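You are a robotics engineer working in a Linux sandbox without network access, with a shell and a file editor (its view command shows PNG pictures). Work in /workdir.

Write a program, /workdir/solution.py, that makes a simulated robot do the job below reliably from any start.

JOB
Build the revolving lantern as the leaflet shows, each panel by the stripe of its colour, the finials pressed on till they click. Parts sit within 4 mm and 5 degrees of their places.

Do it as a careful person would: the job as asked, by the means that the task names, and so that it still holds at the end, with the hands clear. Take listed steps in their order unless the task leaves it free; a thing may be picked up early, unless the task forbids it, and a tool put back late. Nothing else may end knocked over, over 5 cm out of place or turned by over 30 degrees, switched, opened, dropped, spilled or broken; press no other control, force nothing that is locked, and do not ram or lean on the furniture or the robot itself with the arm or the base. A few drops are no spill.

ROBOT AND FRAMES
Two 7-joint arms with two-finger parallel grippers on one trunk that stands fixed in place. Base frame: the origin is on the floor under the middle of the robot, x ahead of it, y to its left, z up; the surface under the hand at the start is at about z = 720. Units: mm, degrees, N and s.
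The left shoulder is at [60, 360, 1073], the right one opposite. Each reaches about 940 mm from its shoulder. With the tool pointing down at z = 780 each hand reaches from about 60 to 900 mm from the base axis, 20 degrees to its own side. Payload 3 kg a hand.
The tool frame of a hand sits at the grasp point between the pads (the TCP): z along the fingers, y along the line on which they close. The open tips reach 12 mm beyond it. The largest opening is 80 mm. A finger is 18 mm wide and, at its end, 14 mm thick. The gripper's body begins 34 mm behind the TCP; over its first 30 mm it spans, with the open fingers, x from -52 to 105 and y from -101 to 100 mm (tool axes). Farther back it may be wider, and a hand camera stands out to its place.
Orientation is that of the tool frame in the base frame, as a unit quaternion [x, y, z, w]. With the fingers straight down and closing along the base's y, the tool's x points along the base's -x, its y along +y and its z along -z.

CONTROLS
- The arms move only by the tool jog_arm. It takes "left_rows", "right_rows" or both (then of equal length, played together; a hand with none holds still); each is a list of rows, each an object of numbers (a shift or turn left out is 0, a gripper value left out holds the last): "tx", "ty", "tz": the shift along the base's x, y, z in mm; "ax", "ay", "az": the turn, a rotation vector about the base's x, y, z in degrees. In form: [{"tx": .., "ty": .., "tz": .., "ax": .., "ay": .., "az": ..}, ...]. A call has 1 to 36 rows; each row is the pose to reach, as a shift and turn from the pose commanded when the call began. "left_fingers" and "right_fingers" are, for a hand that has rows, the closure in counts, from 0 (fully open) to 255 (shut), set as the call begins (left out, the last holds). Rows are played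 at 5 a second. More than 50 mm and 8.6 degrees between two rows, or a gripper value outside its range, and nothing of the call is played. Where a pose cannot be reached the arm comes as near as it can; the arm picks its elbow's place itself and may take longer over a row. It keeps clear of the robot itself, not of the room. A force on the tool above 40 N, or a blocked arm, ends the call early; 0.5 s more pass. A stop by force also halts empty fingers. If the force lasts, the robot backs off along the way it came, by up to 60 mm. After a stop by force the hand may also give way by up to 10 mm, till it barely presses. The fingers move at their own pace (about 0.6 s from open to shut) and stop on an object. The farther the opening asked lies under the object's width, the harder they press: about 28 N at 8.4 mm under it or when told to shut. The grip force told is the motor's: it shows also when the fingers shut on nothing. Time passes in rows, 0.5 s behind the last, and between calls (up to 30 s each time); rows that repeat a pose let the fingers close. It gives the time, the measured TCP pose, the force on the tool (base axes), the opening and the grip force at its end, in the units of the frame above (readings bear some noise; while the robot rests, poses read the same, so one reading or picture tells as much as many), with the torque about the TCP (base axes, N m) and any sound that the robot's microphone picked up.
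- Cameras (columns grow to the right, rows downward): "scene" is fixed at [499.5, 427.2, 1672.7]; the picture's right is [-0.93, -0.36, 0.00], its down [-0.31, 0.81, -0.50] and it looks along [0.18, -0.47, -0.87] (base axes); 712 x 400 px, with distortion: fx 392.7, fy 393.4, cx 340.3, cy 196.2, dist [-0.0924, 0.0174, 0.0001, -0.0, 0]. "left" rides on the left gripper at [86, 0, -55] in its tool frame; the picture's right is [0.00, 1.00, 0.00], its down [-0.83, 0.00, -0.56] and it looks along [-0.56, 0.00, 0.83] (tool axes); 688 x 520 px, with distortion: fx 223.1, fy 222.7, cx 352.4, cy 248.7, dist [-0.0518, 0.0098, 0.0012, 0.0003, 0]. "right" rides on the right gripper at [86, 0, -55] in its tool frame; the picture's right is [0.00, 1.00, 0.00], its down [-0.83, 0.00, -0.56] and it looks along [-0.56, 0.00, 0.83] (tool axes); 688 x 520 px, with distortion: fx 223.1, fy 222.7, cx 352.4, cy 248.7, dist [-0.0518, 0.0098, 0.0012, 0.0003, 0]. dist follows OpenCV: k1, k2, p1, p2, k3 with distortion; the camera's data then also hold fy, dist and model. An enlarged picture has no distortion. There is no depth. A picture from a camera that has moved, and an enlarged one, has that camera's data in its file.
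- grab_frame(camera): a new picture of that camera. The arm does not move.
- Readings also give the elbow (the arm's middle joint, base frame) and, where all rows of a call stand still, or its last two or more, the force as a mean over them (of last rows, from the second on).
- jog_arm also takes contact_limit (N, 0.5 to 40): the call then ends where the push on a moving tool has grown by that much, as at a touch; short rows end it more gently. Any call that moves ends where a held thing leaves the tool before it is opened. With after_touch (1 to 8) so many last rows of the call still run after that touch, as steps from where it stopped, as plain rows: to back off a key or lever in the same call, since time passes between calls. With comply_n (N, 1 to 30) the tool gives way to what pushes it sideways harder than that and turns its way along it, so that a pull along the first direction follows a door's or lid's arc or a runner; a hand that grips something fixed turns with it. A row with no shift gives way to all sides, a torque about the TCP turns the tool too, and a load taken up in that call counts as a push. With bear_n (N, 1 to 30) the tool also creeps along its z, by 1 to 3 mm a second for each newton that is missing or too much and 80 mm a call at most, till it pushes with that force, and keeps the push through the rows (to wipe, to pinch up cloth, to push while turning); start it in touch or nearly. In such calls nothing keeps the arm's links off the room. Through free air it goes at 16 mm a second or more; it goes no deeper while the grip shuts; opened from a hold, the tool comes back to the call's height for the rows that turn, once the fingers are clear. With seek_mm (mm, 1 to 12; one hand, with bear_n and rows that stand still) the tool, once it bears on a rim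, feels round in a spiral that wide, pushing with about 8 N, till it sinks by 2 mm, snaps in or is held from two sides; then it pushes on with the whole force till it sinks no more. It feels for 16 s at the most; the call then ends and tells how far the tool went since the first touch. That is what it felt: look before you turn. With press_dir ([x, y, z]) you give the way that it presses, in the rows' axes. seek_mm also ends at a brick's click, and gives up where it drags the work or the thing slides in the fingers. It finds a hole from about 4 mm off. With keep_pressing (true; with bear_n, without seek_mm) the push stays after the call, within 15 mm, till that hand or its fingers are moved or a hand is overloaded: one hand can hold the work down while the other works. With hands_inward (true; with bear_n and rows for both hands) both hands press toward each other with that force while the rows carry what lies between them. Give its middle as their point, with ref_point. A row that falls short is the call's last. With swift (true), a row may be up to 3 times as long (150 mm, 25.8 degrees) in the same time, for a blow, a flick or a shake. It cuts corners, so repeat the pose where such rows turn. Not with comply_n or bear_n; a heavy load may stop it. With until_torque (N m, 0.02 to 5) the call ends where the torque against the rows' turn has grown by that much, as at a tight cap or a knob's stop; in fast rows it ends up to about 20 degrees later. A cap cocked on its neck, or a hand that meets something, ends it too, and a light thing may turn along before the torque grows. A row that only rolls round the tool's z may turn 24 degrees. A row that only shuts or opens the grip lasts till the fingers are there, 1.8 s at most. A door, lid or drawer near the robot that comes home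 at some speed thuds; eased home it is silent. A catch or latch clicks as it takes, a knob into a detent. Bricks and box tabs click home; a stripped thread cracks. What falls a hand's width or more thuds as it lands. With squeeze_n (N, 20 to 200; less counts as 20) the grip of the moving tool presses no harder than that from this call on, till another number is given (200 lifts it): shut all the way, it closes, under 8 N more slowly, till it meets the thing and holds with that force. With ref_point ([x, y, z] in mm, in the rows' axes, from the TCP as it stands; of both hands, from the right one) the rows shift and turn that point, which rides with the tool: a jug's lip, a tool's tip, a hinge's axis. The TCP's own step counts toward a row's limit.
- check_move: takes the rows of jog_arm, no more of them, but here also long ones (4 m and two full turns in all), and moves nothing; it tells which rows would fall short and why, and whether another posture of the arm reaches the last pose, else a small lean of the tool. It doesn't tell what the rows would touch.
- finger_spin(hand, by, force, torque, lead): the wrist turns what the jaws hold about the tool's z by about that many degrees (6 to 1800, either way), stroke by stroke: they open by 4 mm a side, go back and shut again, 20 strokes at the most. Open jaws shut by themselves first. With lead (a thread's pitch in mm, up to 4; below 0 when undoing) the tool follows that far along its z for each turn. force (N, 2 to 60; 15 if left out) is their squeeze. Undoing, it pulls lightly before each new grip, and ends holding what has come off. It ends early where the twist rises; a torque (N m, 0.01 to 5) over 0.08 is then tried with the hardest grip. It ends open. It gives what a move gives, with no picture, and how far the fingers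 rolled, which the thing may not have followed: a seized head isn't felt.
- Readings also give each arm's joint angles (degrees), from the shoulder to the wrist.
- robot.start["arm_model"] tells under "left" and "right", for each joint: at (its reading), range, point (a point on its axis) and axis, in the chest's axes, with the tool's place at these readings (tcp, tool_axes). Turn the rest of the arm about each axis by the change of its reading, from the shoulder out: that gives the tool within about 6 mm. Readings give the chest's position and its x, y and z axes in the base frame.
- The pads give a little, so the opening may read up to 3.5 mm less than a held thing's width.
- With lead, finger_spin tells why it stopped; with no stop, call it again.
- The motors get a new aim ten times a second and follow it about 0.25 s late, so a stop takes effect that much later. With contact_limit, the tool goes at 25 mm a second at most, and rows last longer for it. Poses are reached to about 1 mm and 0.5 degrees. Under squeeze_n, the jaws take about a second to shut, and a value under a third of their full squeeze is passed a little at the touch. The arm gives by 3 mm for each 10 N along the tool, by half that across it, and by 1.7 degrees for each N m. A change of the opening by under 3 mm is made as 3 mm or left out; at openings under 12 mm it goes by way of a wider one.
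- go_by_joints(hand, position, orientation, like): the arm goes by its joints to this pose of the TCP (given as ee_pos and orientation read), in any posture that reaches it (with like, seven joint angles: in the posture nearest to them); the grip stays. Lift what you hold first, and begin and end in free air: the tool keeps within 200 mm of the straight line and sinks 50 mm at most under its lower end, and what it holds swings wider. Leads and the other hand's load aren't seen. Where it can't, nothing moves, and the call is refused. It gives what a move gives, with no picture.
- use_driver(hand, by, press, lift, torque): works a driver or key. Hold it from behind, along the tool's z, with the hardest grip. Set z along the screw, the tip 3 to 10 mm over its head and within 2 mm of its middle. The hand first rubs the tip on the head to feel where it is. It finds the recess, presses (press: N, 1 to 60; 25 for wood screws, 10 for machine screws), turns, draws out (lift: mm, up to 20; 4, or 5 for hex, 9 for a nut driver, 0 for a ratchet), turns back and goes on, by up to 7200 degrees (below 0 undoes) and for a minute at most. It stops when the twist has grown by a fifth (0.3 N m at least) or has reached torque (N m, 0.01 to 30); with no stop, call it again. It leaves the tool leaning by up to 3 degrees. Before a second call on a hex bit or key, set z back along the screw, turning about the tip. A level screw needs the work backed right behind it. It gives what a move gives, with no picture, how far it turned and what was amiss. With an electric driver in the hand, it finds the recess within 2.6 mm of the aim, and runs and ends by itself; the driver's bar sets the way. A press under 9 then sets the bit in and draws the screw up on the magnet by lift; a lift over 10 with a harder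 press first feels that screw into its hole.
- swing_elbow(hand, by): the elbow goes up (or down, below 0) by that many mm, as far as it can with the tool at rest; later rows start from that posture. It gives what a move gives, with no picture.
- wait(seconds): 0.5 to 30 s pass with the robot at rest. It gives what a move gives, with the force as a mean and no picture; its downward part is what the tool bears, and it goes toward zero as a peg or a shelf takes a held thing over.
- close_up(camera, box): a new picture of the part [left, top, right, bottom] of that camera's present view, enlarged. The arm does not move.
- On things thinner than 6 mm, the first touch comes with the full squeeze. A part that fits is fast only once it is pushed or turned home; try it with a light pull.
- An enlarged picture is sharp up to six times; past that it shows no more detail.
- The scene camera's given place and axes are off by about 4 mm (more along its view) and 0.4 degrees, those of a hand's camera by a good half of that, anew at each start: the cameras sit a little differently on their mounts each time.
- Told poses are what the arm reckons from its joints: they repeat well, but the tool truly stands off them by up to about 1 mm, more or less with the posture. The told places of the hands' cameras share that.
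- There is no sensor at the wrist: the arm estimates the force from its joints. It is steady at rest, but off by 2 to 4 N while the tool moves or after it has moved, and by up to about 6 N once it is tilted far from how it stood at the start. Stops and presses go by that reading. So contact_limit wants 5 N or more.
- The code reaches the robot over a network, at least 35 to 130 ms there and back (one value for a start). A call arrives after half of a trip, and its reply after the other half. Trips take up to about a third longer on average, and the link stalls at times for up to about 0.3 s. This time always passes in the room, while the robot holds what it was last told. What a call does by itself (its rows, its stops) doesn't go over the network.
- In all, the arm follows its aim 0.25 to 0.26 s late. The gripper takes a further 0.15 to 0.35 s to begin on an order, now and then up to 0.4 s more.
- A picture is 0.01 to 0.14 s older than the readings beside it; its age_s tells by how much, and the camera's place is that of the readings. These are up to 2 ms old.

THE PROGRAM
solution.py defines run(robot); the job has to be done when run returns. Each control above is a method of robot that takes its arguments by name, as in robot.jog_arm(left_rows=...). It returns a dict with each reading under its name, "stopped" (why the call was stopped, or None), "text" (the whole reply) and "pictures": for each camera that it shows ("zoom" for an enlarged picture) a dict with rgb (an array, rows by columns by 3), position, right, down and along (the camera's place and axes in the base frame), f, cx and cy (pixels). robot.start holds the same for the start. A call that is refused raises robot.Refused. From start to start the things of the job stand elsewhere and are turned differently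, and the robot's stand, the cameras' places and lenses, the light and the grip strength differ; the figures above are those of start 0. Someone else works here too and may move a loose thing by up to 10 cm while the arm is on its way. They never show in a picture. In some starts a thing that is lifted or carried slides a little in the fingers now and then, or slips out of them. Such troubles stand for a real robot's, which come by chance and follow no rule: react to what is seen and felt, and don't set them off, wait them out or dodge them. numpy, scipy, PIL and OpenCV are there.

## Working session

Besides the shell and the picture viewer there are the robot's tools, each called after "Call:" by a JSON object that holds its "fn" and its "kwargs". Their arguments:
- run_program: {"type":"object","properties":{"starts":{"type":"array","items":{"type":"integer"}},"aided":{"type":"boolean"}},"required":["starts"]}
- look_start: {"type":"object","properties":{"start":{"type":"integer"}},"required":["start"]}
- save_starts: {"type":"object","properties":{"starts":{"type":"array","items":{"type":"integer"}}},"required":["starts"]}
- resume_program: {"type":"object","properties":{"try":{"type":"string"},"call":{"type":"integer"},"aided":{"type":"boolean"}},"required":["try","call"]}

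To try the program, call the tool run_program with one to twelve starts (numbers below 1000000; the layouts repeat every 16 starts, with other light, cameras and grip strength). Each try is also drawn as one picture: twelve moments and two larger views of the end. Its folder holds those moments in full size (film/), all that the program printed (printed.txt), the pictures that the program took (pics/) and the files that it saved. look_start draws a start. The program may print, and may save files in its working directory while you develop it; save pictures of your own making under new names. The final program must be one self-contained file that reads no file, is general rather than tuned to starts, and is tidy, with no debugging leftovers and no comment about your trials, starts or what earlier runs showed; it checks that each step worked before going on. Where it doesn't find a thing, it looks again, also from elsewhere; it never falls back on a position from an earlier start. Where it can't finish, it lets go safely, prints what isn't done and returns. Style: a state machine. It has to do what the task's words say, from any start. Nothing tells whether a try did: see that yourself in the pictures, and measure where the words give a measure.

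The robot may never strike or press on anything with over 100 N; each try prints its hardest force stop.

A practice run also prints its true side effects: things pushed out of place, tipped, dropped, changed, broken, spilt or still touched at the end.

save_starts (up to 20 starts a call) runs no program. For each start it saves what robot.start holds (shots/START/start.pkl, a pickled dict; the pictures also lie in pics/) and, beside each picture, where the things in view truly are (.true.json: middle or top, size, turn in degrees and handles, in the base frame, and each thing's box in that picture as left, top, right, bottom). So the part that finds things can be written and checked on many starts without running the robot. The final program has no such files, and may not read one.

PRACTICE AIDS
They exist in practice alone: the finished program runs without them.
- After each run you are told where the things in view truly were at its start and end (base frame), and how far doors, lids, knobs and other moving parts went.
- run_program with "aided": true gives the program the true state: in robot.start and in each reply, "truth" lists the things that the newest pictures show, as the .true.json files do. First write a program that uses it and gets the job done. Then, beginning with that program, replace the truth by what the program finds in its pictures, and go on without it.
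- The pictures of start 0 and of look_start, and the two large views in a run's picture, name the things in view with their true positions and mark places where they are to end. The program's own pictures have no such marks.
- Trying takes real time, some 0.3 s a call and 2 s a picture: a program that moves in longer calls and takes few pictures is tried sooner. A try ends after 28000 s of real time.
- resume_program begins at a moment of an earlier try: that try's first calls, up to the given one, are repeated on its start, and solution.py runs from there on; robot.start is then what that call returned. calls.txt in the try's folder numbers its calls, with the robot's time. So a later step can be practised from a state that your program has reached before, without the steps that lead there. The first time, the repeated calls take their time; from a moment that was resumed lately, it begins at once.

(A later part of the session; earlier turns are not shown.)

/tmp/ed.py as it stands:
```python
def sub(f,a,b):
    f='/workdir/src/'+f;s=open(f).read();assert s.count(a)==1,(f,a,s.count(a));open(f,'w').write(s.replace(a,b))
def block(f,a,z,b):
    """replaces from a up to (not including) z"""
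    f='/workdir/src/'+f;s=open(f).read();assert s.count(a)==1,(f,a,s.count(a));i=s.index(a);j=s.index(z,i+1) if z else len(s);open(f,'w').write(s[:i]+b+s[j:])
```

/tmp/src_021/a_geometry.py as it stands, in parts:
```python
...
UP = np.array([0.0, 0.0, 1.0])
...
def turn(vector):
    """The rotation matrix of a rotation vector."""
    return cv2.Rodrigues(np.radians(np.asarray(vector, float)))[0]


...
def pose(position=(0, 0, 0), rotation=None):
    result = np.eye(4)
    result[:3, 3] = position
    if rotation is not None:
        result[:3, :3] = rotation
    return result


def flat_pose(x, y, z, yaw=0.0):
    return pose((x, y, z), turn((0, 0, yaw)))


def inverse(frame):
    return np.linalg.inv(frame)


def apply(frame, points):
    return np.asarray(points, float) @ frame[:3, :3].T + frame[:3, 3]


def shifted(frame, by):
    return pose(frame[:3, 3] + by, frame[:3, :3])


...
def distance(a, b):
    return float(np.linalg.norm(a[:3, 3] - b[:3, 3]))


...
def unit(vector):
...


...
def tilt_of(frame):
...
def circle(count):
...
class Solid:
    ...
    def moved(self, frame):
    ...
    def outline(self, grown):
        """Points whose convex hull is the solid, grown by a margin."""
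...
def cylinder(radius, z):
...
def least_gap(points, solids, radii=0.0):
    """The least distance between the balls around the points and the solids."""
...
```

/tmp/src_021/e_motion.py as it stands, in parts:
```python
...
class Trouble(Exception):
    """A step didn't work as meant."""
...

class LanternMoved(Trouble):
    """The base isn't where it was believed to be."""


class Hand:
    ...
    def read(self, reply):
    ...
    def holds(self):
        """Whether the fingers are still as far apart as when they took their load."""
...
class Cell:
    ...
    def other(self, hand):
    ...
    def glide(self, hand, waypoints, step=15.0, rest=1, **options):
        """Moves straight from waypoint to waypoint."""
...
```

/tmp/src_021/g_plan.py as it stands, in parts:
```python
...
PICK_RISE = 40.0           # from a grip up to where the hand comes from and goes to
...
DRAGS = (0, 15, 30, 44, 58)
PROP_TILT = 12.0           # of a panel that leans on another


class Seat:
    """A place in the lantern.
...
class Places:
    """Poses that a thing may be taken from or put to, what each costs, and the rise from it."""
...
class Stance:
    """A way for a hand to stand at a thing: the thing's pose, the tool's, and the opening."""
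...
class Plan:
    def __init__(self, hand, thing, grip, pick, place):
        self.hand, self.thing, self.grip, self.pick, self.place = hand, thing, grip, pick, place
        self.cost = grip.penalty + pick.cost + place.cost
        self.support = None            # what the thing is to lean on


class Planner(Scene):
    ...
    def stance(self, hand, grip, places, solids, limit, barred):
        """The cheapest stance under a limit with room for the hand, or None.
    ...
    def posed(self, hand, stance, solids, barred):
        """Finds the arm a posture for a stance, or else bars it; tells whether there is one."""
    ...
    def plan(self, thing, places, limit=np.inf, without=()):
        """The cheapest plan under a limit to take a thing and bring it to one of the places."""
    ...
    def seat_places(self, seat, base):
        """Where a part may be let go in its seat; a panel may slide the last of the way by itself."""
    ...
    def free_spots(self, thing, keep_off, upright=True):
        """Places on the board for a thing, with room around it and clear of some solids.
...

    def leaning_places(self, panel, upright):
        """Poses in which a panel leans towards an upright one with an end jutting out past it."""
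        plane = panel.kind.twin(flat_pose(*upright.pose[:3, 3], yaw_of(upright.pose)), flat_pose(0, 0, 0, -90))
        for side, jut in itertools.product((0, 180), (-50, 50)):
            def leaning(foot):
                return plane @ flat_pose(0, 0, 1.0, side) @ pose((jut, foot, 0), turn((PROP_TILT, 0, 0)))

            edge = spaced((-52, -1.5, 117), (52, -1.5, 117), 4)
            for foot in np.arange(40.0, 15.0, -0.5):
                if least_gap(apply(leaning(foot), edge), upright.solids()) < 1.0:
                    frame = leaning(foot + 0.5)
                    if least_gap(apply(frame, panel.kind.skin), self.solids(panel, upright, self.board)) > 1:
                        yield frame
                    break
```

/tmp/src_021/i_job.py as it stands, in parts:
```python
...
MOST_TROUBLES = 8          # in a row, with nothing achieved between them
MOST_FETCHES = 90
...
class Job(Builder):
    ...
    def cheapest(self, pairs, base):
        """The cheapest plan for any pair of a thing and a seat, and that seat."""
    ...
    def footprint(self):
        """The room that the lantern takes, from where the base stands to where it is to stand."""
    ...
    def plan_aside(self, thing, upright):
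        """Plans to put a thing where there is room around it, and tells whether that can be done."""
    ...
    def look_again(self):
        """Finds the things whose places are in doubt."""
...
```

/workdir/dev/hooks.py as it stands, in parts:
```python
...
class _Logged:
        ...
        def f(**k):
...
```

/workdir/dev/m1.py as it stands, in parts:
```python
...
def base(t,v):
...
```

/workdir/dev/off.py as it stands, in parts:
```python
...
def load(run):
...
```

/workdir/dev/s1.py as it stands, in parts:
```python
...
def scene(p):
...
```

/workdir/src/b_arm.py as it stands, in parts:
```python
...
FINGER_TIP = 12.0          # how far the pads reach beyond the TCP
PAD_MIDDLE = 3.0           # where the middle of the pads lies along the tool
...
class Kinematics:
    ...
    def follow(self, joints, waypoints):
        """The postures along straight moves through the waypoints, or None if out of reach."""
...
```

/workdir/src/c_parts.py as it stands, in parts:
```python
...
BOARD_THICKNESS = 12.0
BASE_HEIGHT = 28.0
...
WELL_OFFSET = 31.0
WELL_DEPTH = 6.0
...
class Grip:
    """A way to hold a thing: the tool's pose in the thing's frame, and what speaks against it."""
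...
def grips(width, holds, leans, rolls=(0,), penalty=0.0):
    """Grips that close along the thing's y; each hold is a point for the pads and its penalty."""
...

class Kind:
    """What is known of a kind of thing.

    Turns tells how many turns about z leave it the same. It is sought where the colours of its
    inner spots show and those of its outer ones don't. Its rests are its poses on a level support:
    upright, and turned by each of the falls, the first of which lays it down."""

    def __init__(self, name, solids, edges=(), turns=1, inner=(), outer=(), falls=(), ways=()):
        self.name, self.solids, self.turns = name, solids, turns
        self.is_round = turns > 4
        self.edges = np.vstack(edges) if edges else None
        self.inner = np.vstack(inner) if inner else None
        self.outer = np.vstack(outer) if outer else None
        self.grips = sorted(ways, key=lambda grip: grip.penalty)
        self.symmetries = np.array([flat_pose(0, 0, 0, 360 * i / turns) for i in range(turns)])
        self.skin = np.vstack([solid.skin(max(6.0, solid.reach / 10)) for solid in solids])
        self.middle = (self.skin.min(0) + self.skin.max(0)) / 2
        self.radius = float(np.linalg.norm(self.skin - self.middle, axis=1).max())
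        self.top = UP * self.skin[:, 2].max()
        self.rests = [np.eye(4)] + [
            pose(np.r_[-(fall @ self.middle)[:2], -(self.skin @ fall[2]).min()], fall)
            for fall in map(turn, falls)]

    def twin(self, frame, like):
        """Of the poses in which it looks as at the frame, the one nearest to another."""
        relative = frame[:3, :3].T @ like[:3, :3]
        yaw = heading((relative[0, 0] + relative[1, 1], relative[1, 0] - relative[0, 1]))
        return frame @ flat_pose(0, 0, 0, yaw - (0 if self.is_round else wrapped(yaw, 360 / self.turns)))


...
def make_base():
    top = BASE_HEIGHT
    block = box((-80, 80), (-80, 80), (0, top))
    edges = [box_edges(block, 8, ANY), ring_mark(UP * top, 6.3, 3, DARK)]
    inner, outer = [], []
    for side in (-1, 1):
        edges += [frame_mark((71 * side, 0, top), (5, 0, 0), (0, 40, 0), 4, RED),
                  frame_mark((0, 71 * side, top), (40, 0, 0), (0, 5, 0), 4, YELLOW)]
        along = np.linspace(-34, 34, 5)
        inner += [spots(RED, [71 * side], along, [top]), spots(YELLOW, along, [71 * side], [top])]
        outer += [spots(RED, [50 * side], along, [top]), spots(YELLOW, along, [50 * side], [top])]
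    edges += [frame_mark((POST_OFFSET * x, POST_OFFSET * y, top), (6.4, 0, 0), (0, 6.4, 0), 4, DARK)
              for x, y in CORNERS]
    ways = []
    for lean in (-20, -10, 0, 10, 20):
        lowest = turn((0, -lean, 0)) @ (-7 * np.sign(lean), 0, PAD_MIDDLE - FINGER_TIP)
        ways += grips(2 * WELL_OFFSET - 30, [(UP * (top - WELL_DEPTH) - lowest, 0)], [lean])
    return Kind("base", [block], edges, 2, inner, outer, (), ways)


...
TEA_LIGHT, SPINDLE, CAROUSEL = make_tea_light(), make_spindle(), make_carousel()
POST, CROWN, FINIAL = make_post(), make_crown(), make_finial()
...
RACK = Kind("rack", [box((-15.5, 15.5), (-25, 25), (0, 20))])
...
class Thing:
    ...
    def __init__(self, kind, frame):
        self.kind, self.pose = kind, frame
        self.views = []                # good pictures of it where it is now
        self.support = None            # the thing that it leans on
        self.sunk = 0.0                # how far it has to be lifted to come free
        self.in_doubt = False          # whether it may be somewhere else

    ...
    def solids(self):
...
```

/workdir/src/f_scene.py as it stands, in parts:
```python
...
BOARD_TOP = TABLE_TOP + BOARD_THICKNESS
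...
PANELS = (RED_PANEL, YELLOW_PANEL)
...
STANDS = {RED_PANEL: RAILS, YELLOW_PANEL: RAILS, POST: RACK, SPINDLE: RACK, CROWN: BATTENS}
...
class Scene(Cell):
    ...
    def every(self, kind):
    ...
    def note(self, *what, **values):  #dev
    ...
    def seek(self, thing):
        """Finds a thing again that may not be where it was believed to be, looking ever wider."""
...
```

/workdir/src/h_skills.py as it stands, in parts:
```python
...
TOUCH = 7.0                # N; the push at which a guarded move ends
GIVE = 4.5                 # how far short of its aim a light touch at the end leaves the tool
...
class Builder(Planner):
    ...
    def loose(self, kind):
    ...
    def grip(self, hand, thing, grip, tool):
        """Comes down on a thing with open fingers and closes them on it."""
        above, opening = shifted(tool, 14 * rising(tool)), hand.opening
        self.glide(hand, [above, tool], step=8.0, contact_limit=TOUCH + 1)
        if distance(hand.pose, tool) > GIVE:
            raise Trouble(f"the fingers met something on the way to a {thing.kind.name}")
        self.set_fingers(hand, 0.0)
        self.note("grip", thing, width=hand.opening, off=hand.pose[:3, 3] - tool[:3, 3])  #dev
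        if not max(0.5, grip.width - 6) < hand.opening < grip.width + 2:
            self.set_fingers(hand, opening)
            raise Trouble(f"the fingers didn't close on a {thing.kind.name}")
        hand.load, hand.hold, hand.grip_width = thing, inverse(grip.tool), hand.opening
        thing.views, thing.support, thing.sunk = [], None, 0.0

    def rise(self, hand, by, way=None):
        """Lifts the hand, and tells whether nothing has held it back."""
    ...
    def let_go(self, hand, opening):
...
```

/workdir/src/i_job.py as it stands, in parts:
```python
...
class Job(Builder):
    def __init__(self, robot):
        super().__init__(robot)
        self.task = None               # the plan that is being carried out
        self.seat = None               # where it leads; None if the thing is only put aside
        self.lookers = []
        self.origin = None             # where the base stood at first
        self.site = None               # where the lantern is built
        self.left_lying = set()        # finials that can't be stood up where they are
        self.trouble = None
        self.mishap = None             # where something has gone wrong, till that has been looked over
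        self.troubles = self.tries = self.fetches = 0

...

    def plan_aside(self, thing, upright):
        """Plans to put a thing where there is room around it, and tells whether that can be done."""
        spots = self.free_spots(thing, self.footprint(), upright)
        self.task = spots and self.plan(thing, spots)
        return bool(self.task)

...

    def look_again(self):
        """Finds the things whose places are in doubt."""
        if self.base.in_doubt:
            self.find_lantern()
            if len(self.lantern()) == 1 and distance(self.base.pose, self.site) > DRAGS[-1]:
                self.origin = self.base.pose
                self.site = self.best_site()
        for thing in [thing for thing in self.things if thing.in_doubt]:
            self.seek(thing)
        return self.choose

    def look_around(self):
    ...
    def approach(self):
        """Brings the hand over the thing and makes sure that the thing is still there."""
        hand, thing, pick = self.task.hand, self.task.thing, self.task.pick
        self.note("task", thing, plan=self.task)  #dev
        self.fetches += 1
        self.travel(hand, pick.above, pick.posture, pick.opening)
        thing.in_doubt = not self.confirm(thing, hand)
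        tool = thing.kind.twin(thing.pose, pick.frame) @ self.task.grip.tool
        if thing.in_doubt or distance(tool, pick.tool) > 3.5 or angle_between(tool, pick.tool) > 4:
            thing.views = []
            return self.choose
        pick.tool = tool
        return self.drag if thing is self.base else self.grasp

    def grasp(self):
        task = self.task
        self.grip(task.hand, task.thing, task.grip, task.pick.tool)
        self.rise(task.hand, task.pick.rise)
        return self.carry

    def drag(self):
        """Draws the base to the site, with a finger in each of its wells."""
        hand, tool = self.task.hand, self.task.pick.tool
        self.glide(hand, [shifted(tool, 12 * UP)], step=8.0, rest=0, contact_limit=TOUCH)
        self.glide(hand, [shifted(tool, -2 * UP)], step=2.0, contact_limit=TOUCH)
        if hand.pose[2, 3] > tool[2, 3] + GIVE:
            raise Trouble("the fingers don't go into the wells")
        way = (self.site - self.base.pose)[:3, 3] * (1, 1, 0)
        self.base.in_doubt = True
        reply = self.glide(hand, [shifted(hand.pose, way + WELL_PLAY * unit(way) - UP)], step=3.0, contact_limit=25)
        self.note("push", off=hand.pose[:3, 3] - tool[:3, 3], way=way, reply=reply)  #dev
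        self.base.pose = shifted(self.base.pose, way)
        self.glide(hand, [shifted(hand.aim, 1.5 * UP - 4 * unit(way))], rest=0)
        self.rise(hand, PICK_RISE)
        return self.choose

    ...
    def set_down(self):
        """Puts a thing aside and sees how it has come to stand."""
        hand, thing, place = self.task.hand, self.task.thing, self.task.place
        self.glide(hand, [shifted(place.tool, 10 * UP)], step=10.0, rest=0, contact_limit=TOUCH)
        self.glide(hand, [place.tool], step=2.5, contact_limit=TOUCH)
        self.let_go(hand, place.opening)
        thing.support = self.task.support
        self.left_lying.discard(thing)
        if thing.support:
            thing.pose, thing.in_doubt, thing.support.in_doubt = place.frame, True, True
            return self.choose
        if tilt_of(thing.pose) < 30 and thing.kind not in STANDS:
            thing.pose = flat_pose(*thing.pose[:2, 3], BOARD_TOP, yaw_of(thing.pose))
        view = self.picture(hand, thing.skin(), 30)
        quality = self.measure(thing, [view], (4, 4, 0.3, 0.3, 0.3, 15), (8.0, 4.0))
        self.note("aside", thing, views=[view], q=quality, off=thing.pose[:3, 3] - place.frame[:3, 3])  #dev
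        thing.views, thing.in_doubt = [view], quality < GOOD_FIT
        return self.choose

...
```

```bash
cd /workdir && python - <<'E'
exec(open('/workdir/dev/ed.py').read())
sub('c_parts.py','''        self.sunk = 0.0 ''','''        self.is_aside = False          # whether a hand has put it where it is
        self.sunk = 0.0 ''')
sub('c_parts.py','''class Kind:
''','''def tip_grips(width, height, leans):
    """Grips whose finger tips reach down to a height over the origin."""
    lowest = [turn((0, -lean, 0)) @ (-7 * np.sign(lean), 0, PAD_MIDDLE - FINGER_TIP) for lean in leans]
    return [grip for lean, tip in zip(leans, lowest) for grip in grips(width, [(UP * height - tip, 0)], [lean])]


class Kind:
''')
block('c_parts.py','''    ways = []
    for lean in (-20''','''    return Kind("base"''','''    ways = tip_grips(2 * WELL_OFFSET - 30, top - WELL_DEPTH, (-20, -10, 0, 10, 20))
''')
sub('h_skills.py','''thing.views, thing.support, thing.sunk = [], None, 0.0''','''thing.views, thing.support, thing.sunk, thing.is_aside = [], None, 0.0, False''')
sub('g_plan.py','''PROP_TILT = 12.0           # of a panel that leans on another
''','''PROP_TILT = 12.0           # of a panel that leans on another
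NUDGE_GRIPS = tip_grips(0, 1.5, (0, 20, 35))
NUDGE_RUN_UP = 24.0        # from between the finger tips to the thing that they are to push
''')
sub('g_plan.py','''        self.support = None            # what the thing is to lean on
''','''        self.support = None            # what the thing is to lean on
        self.is_nudge = False          # whether the thing is pushed and not lifted
''')
sub('g_plan.py','''    def leaning_places(self''','''    def nudges(self, thing, keep_off):
        """Straight ways along which a thing can be pushed to more room, the best first."""
        others = [solid for other in self.things if other not in (thing, self.board) for solid in other.solids()]
        tall = keep_off + [solid for solid in others if solid.outline(0)[:, 2].max() > BOARD_TOP + 45]
        skin, bounds = thing.skin() + 2 * UP, others + self.board.solids()
        over = np.r_[thing.middle()[:2], BOARD_TOP + 45]
        on_board = inverse(self.board.pose)
        limits = np.maximum(np.abs(apply(on_board, over)[:2]), (145, 480))
        tightest, rated = min(least_gap(skin, bounds), 3.0) - 1.0, []

        def room(way):
            headroom = min(solid.gap(over[None] + way)[0] for solid in tall)
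            return min(headroom, 120) + 2 * min(least_gap(skin + way, others), 25) - np.linalg.norm(way) / 8

        for direction in circle(24):
            ways = list(itertools.takewhile(
                lambda way: least_gap(skin + way, bounds) > tightest
                and (np.abs(apply(on_board, over + way)[:2]) <= limits).all(),
                np.outer(np.arange(5, 160, 5), direction)))
            for choice in (ways[5:12], ways[12:]):
                rated += [max(((room(way), way) for way in choice), key=lambda pair: pair[0])] if choice else []
        return [way for value, way in sorted(rated, key=lambda pair: -pair[0]) if value > room(0 * UP) + 10]

    def nudge_plan(self, thing, way):
        """The cheapest plan to push a thing along a way with the fingers shut, or None."""
        ahead, skin, middle = unit(way), thing.skin(), thing.middle()
        struck = skin[np.abs((skin - middle) @ np.cross(UP, ahead)) < 18]
        start = middle + ahead * (((struck - middle) @ ahead).min() - NUDGE_RUN_UP)
        way, low, high = way + ahead * NUDGE_RUN_UP / 2, struck[:, 2].min(), struck[:, 2].max()
        floors = [z for z in BOARD_TOP + np.array((-BOARD_THICKNESS, 0, 9, 20, BASE_HEIGHT)) if low - 13 < z < high - 5]
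        if not floors:
            return None
        starts = Places([flat_pose(*start[:2], z, yaw) for z in floors for yaw in range(0, 360, 15)],
                        np.repeat(np.abs(floors - low) / 3, 24))
        near = [solid for solid in self.solids(thing)
                if solid.gap(start[None] + way / 2)[0] < 220 + np.linalg.norm(way) / 2]
        swept = thing.solids() + [solid.moved(pose(-share * way)) for solid in near
                                  for share in np.linspace(0, 1, 2 + int(np.linalg.norm(way) // 18))]
        best, limit = None, np.inf
        for grip, hand in itertools.product(NUDGE_GRIPS, self.hands):
            barred = []
            while pick := self.stance(hand, grip, starts, swept, limit - grip.penalty, barred):
                end = Stance(Places(shifted(thing.pose, way)), 0, shifted(pick.tool, way), pick.opening, 0.0)
                if (self.posed(hand, pick, swept, barred)
                        and hand.arm.follow(pick.posture, [pick.tool, end.tool, end.above]) is not None):
                    best = Plan(hand, thing, Grip(inverse(thing.pose) @ pick.tool, 0.0, grip.penalty), pick, end)
                    pick.frame, best.is_nudge, limit = thing.pose, True, best.cost - 0.3
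                barred.append(pick.index)
        return best

    def leaning_places(self''')
sub('e_motion.py','''class LanternMoved(''','''class Stuck(Trouble):
    """No hand can bring a part to its place."""
    weight = 3


class LanternMoved(''')
sub('i_job.py','''        self.left_lying = set()        # finials that can't be stood up where they are
''','''        self.left_alone = set()        # things that were to be put aside, but can't be
''')
block('i_job.py','    def plan_aside(self','    def look_again(self','''    def plan_aside(self, thing, upright, keep_off=()):
        """Plans to put a thing where there is room around it, and tells whether that can be done."""
        spots = self.free_spots(thing, self.footprint() + list(keep_off), upright)
        self.task = spots and self.plan(thing, spots)
        return bool(self.task)

    def plan_shift(self, thing, keep_off=()):
        """Plans to put a thing aside in any way that suits its kind."""
        fallen = thing.kind not in PANELS + (CROWN,) and tilt_of(thing.pose) > 10
        return ((thing.kind not in STANDS and self.plan_aside(thing, True, keep_off))
                or ((fallen or thing.kind is FINIAL) and self.plan_aside(thing, False, keep_off)))

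    def plan_leaning(self, panel, frees):
        """Plans to lean a panel on another, in a place for which frees holds."""
        uprights = [other for kind in PANELS for other in self.loose(kind)
                    if other is not panel and not other.support]
        uprights.sort(key=lambda other: (round(other.pose[0, 3] / 30), distance(other.pose, panel.pose)))
        for support in uprights:
            for frame in list(self.leaning_places(panel, support)):
                self.task = self.plan(panel, Places(frame @ panel.kind.symmetries))
                before, panel.pose = panel.pose, frame
                freed = self.task and frees(support)
                panel.pose = before
                if freed:
                    self.task.support = support
                    return True
        return False

    def neighbours(self, part, place):
        """The loose things that may bar a hand's way with a part, the nearest first."""
        palms = np.array([part.middle(), apply(place, part.kind.middle)]) + 45 * UP
        supports, rated = [thing.support for thing in self.things], []
        for thing in (thing for kind in KIT for thing in self.loose(kind)):
            in_rack = STANDS.get(thing.kind) is RACK and tilt_of(thing.pose) < 10
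            gap = min(solid.gap(palms).min() for solid in thing.solids())
            in_reach = least_gap(part.skin(), thing.solids()) < 30 or (thing.kind.top[2] > 30 and gap < 140)
            if in_reach and not in_rack and thing not in supports + [part] and thing.kind is not CROWN:
                rated.append((gap, thing))
        return [thing for _, thing in sorted(rated, key=lambda pair: pair[0])[:4]]

    def plan_clearing(self, part, places):
        """Plans to take away a neighbour that bars the way by which a part could go to the places."""
        near = self.neighbours(part, places.frames[0])
        around = [cylinder(60, (-40, 150)).moved(pose(part.middle()))]
        if not near or not self.plan(part, places, without=near):
            return False
        for group in (group for count in (1, 2, 3) for group in itertools.combinations(near, count)):
            for thing in group if self.plan(part, places, without=group) else ():
                rest = [other for other in group if other is not thing]
                if self.plan_shift(thing, around) or (thing.kind in PANELS and self.plan_leaning(
                        thing, lambda support: support not in rest and self.plan(part, places, without=rest))):
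                    return True
        return False

    def plan_nudge(self, thing):
        """Plans to push a thing to where there is more room."""
        ways = self.nudges(thing, self.footprint())[:16] if thing.kind not in PANELS else []
        self.task = next(filter(None, (self.nudge_plan(thing, way) for way in ways)), None)
        return bool(self.task)

    def plan_tidying(self, to_drag):
        """Plans to stand a finial up, or to take a thing from where it would be hard to get later."""
        finials = sorted(self.loose(FINIAL), key=lambda thing: tilt_of(thing.pose))
        others = self.loose(TEA_LIGHT) + self.loose(CAROUSEL) if to_drag else []
        in_the_way = [thing for thing in finials + others if thing not in self.left_alone
                      and least_gap(thing.skin(), self.footprint()) < (39 if thing in finials else 8)]
        for thing in finials + others:
            lies = thing in finials and tilt_of(thing.pose) > 20 and thing not in self.left_alone
            if (lies or thing in in_the_way) and self.plan_aside(thing, True):
                return True
            if lies and thing not in in_the_way:
                self.left_alone.add(thing)
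        if any(thing in finials and self.plan_aside(thing, False) for thing in in_the_way):
            return True
        for thing in in_the_way:
            spots = self.free_spots(thing, self.footprint(), thing not in finials or tilt_of(thing.pose) < 20)
            if self.troubles < MOST_TROUBLES / 2 and ((spots and self.plan_clearing(thing, spots))
                                                      or self.plan_nudge(thing)):
                self.troubles += 1
                return True
            self.left_alone.add(thing)
        return False

    def choose(self):
        """Decides what is to be moved next, and how."""
        empty = [seat for seat in self.seats if not seat.thing]
        self.task, self.seat, self.tries = None, None, 0
        if any(thing.in_doubt for thing in self.things):
            return self.look_again
        if self.mishap is not None:
            return self.look_around
        if not empty or self.fetches > MOST_FETCHES:
            return self.push_back
        to_drag = len(empty) == len(self.seats) and distance(self.base.pose, self.site) > 8
        if self.plan_tidying(to_drag):
            return self.approach
        if to_drag:
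            self.task = self.plan(self.base, Places(self.site @ self.base.kind.symmetries[:1]))
            if self.task:
                return self.approach
        supports = [thing.support for thing in self.things]
        for seat in [seat for seat in empty if seat.step == empty[0].step]:
            parts = [thing for thing in self.loose(seat.kind) if thing not in supports]
            self.task, self.seat = self.cheapest([(thing, seat) for thing in parts], self.base.pose)
            if self.task:
                return self.approach
        return self.unblock

    def unblock(self):
        """Makes room when no hand can bring the next part to its place as things stand."""
        seat = next(seat for seat in self.seats if not seat.thing)
        parts, places = self.loose(seat.kind), self.seat_places(seat, self.base.pose)
        self.troubles += 1
        if self.troubles <= MOST_TROUBLES and (
                any(self.plan_shift(part) for part in parts if not part.is_aside)
                or any(self.plan_clearing(part, places) for part in parts)
                or any(self.plan_shift(part) for part in parts if part.is_aside)
                or any(self.plan_nudge(part) for part in parts)):
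            self.failures.append(self.task.place.tool)
            return self.approach
        self.task, parts[-1].in_doubt = None, True
        raise Stuck(f"no {seat.kind.name} can be brought to its place")

''')
sub('i_job.py','''        return self.drag if thing is self.base else self.grasp
''','''        return self.nudge if self.task.is_nudge else self.drag if thing is self.base else self.grasp
''')
sub('i_job.py','''        self.rise(task.hand, task.pick.rise)
        return self.carry
''','''        if not self.rise(task.hand, task.pick.rise):
            self.let_go(task.hand, task.pick.opening)
            raise Trouble(f"a {task.thing.kind.name} doesn't come free")
        return self.carry

    def nudge(self):
        """Pushes a thing out of a narrow place, with the fingers shut."""
        hand, thing, tool = self.task.hand, self.task.thing, self.task.pick.tool
        self.glide(hand, [shifted(tool, 14 * UP), tool], step=8.0, opening=0.0, contact_limit=TOUCH)
        if distance(hand.pose, tool) > GIVE:
            raise Trouble(f"the fingers met something on the way to a {thing.kind.name}")
        way = (self.task.place.tool - tool)[:3, 3] * (1, 1, 0)
        reply = self.glide(hand, [shifted(hand.aim, way)], step=4.0, contact_limit=TOUCH + 2)
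        self.note("push", off=hand.pose[:3, 3] - tool[:3, 3], way=way, reply=reply)  #dev
        thing.pose = shifted(thing.pose, (hand.pose - tool)[:3, 3] * (0.8, 0.8, 0))
        thing.in_doubt, self.mishap = True, thing.middle()
        self.glide(hand, [shifted(hand.aim, 2 * UP - 5 * unit(way))], rest=0)
        self.rise(hand, PICK_RISE, UP)
        return self.choose
''')
sub('i_job.py','''        self.base.pose = shifted(self.base.pose, way)
''','''        self.base.pose = shifted(self.base.pose, way)
        for thing in (thing for kind in KIT for thing in self.loose(kind)):
            thing.in_doubt |= least_gap(thing.skin(), self.base.solids()) < 3
''')
sub('i_job.py','''        thing.support = self.task.support
        self.left_lying.discard(thing)
''','''        thing.support, thing.is_aside = self.task.support, True
        self.left_alone.discard(thing)
''')
sub('i_job.py','''            self.seek(thing)
        return self.choose
''','''            before = thing.middle()
            self.seek(thing)
            if np.linalg.norm(thing.middle() - before) > 8 or self.task_moved(thing):
                thing.is_aside = False
                self.left_alone.discard(thing)
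        return self.choose
'''.replace(" or self.task_moved(thing)",""))
sub('i_job.py','''        thing.in_doubt, self.mishap = True, thing.middle()
''','''        thing.in_doubt, self.mishap = True, thing.middle()
        self.left_alone.discard(thing)
''')
E
sed -i 's/left_lying/left_alone/g' dev/p1.py dev/p5.py
cat > dev/p6.py <<'E'
# unblocking on saved seek scenes: python dev/p6.py FILE KIND [other lost pose overrides]
exec(open('/workdir/dev/s1.py').read().split("if __name__")[0])
for p in sys.argv[1:]:
    J,V,t=scene(f'/tmp/seek/021_start{p}.pkl');D=pickle.load(open(f'/tmp/seek/021_start{p}.pkl','rb'));t.pose=D['found'];J.things.append(t);B=J.base.pose[:3,3]
    J.origin=J.site=J.base.pose
    if p=='108_69':t=J.every(SPINDLE)[0]
    if p=='108_69':print(t.middle()-B)
    seat=[s for s in J.seats if s.kind is t.kind][-1];places=J.seat_places(seat,J.base.pose)
    for nm,f in(('direct',lambda:setattr(J,'task',J.plan(t,places)) or J.task),('shift',lambda:J.plan_shift(t)),('clear',lambda:J.plan_clearing(t,places)),('nudge',lambda:J.plan_nudge(t))):
        t0=time.time();ok=f();k=J.task
        print(p,nm,bool(ok),'%.0fs'%(time.time()-t0),ok and (k.thing.kind.name,k.hand.name,k.cost,k.pick.tool[:3,3]-B,k.place.tool[:3,3]-B,k.pick.tool[:3,1:3].T*10),flush=True)
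    print([x.kind.name for x in J.neighbours(t,places.frames[0])],np.array(J.nudges(t,J.footprint()))[:,:2].round().tolist())
E
(python dev/p6.py 104_72 108_69 > /tmp/y1 2>&1 & python dev/p6.py 111_48 107_144 > /tmp/y2 2>&1; wait); cat /tmp/y1 /tmp/y2
```

```text
104_72 direct False 1s None
104_72 shift False 1s False
104_72 clear False 0s False
104_72 nudge False 27s False
[] [[0.0, 155.0], [-0.0, -105.0]]
[-152.9  353.8   85.2]
108_69 direct False 16s None
108_69 shift False 0s False
108_69 clear False 0s False
108_69 nudge False 273s False
[] [[135.0, 36.0], [121.0, 70.0], [99.0, 99.0], [70.0, 121.0], [34.0, 126.0], [134.0, -78.0], [0.0, 125.0], [-32.0, 121.0], [135.0, 0.0], [150.0, -40.0], [110.0, -110.0], [58.0, 16.0], [52.0, 30.0], [-32.0, 56.0], [48.0, -28.0], [50.0, 0.0], [48.0, -13.0], [-30.0, 52.0], [42.0, 42.0], [47.0, -82.0], [-32.0, 32.0], [42.0, -42.0], [-16.0, 58.0], [0.0, 60.0], [-32.0, -32.0], [16.0, 58.0], [30.0, 52.0], [-30.0, -17.0], [-33.0, -56.0], [-30.0, 18.0], [-30.0, 0.0], [-29.0, -8.0], [-29.0, 8.0], [-32.0, -121.0], [-30.0, -52.0], [40.0, -150.0], [15.0, -26.0], [-8.0, -29.0], [8.0, -29.0], [-0.0, -30.0], [-0.0, -75.0]]
111_48 direct False 0s None
111_48 shift False 1s False
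111_48 clear False 0s False
111_48 nudge False 94s False
['yellow panel', 'red panel'] [[-111.0, -30.0], [-120.0, 0.0], [-108.0, -62.0], [-110.0, -110.0], [-126.0, 34.0], [-78.0, -134.0], [-60.0, 0.0], [-58.0, -16.0], [-58.0, 16.0], [-52.0, -30.0], [-35.0, 20.0], [-21.0, 21.0], [-42.0, -42.0], [-15.0, 26.0], [-56.0, 33.0], [-8.0, 29.0], [28.0, 28.0], [0.0, 30.0], [18.0, 30.0], [8.0, 29.0], [-46.0, 46.0], [-30.0, -52.0], [-57.0, 100.0], [46.0, 46.0]]
107_144 direct False 4s None
107_144 shift False 7s False
107_144 clear False 0s False
107_144 nudge False 0s False
Traceback (most recent call last):
  File "/workdir/dev/p6.py", line 12, in <module>
    print([x.kind.name for x in J.neighbours(t,places.frames[0])],np.array(J.nudges(t,J.footprint()))[:,:2].round().tolist())
                                                                  ~~~~~~~~~~~~~~~~~~~~~~~~~~~~~~~~~~~^^^^^^
IndexError: too many indices for array: array is 1-dimensional, but 2 were indexed
```

```bash
cd /workdir && ls -la . src dev && wc -l src/*.py
```

```text
.:
total 25564
drwxr-xr-x  8 agent agent     4096 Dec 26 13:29 .
drwxr-xr-x 22 root  root      4096 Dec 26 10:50 ..
-rw-r--r--  1 agent agent  3831923 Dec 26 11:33 a.png
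-rw-r--r--  1 agent agent      350 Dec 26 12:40 a.txt
-rw-r--r--  1 agent agent  2814163 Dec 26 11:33 b.png
drwxr-xr-x  2 agent agent     4096 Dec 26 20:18 dev
-rw-r--r--  1 agent agent 13987984 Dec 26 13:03 fin.pkl
-rw-r--r--  1 agent agent      590 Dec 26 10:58 ls_truth.py
-rw-r--r--  1 agent agent   455237 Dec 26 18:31 m0.jpg
-rw-r--r--  1 agent agent   923036 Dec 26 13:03 m0.png
-rw-r--r--  1 agent agent   959183 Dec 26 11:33 m1.png
drwxr-xr-x  2 agent agent     4096 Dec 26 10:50 pics
drwxr-xr-x 61 agent agent     4096 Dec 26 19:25 runs
drwxr-xr-x 18 agent agent     4096 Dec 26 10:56 shots
-rw-r--r--  1 agent agent   130522 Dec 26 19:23 solution.py
drwxr-xr-x  2 agent agent     4096 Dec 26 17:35 src
drwxr-xr-x  3 agent agent     4096 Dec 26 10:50 start0
-rw-r--r--  1 agent agent  3012352 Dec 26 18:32 state.pkl

dev:
total 212
drwxr-xr-x 2 agent agent 4096 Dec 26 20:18 .
drwxr-xr-x 8 agent agent 4096 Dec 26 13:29 ..
-rw-r--r-- 1 agent agent  528 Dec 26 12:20 build.py
-rw-r--r-- 1 agent agent  768 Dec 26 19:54 cal0.py
-rw-r--r-- 1 agent agent  792 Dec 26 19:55 cal1.py
-rw-r--r-- 1 agent agent  773 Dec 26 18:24 calls.py
-rw-r--r-- 1 agent agent 3233 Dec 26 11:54 col1.py
-rw-r--r-- 1 agent agent 1833 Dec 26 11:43 collect1.py
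-rw-r--r-- 1 agent agent 1310 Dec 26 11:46 collect2.py
-rw-r--r-- 1 agent agent 2331 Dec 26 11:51 collect3.py
-rw-r--r-- 1 agent agent 1611 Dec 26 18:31 droptest.py
-rw-r--r-- 1 agent agent 1187 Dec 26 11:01 e1.py
-rw-r--r-- 1 agent agent 2474 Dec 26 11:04 e2.py
-rw-r--r-- 1 agent agent 1927 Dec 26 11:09 e3.py
-rw-r--r-- 1 agent agent 2108 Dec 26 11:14 e4.py
-rw-r--r-- 1 agent agent 2648 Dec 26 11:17 e5.py
-rw-r--r-- 1 agent agent  358 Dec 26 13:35 ed.py
-rw-r--r-- 1 agent agent 2290 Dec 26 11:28 f1.py
-rw-r--r-- 1 agent agent  879 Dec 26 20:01 grab.py
-rw-r--r-- 1 agent agent 2873 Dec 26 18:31 hooks.py
-rw-r--r-- 1 agent agent 2057 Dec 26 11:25 k1.py
-rw-r--r-- 1 agent agent 2886 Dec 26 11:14 lib0.py
-rw-r--r-- 1 agent agent  936 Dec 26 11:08 m1.py
-rw-r--r-- 1 agent agent 1205 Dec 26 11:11 m2.py
-rw-r--r-- 1 agent agent 2573 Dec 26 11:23 m3.py
-rw-r--r-- 1 agent agent 3332 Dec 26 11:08 meas.py
-rw-r--r-- 1 agent agent  507 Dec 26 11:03 mont.py
-rw-r--r-- 1 agent agent  224 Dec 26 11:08 mount0.npy
-rw-r--r-- 1 agent agent 1874 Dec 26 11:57 off.py
-rw-r--r-- 1 agent agent  965 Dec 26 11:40 ortho.py
-rw-r--r-- 1 agent agent 3248 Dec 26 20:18 p1.py
-rw-r--r-- 1 agent agent  688 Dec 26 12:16 p2.py
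-rw-r--r-- 1 agent agent  545 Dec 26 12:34 p3.py
-rw-r--r-- 1 agent agent 1250 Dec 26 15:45 p4.py
-rw-r--r-- 1 agent agent 2367 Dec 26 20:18 p5.py
-rw-r--r-- 1 agent agent 1074 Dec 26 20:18 p6.py
-rw-r--r-- 1 agent agent  689 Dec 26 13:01 r1.py
-rw-r--r-- 1 agent agent 1512 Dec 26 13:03 r2.py
-rw-r--r-- 1 agent agent 2065 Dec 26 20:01 replay.py
-rw-r--r-- 1 agent agent  768 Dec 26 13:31 resume.py
-rw-r--r-- 1 agent agent 1122 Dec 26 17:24 s1.py
-rw-r--r-- 1 agent agent  494 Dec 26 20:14 s2.py
-rw-r--r-- 1 agent agent  711 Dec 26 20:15 s3.py
-rw-r--r-- 1 agent agent  320 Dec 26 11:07 showD.py
-rw-r--r-- 1 agent agent  657 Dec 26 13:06 state.py
-rw-r--r-- 1 agent agent 1994 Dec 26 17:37 sum.py
-rw-r--r-- 1 agent agent 1783 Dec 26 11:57 v1.py
-rw-r--r-- 1 agent agent 1860 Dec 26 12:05 v2.py
-rw-r--r-- 1 agent agent 1575 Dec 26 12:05 v3.py
-rw-r--r-- 1 agent agent  685 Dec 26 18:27 w1.py
-rw-r--r-- 1 agent agent  680 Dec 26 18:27 w2.py
-rw-r--r-- 1 agent agent 1251 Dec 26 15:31 why.py
-rw-r--r-- 1 agent agent  663 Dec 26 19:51 y1.py

src:
total 160
drwxr-xr-x 2 agent agent  4096 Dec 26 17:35 .
drwxr-xr-x 8 agent agent  4096 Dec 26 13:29 ..
-rw-r--r-- 1 agent agent  7468 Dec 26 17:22 a_geometry.py
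-rw-r--r-- 1 agent agent  8675 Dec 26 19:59 b_arm.py
-rw-r--r-- 1 agent agent 16356 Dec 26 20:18 c_parts.py
-rw-r--r-- 1 agent agent 17346 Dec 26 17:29 d_vision.py
-rw-r--r-- 1 agent agent 17463 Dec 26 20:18 e_motion.py
-rw-r--r-- 1 agent agent 18201 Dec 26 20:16 f_scene.py
-rw-r--r-- 1 agent agent 16059 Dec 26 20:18 g_plan.py
-rw-r--r-- 1 agent agent  8437 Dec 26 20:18 h_skills.py
-rw-r--r-- 1 agent agent 26750 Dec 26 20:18 i_job.py
   206 src/a_geometry.py
   156 src/b_arm.py
   316 src/c_parts.py
   331 src/d_vision.py
   336 src/e_motion.py
   326 src/f_scene.py
   279 src/g_plan.py
   154 src/h_skills.py
   498 src/i_job.py
  2602 total
```

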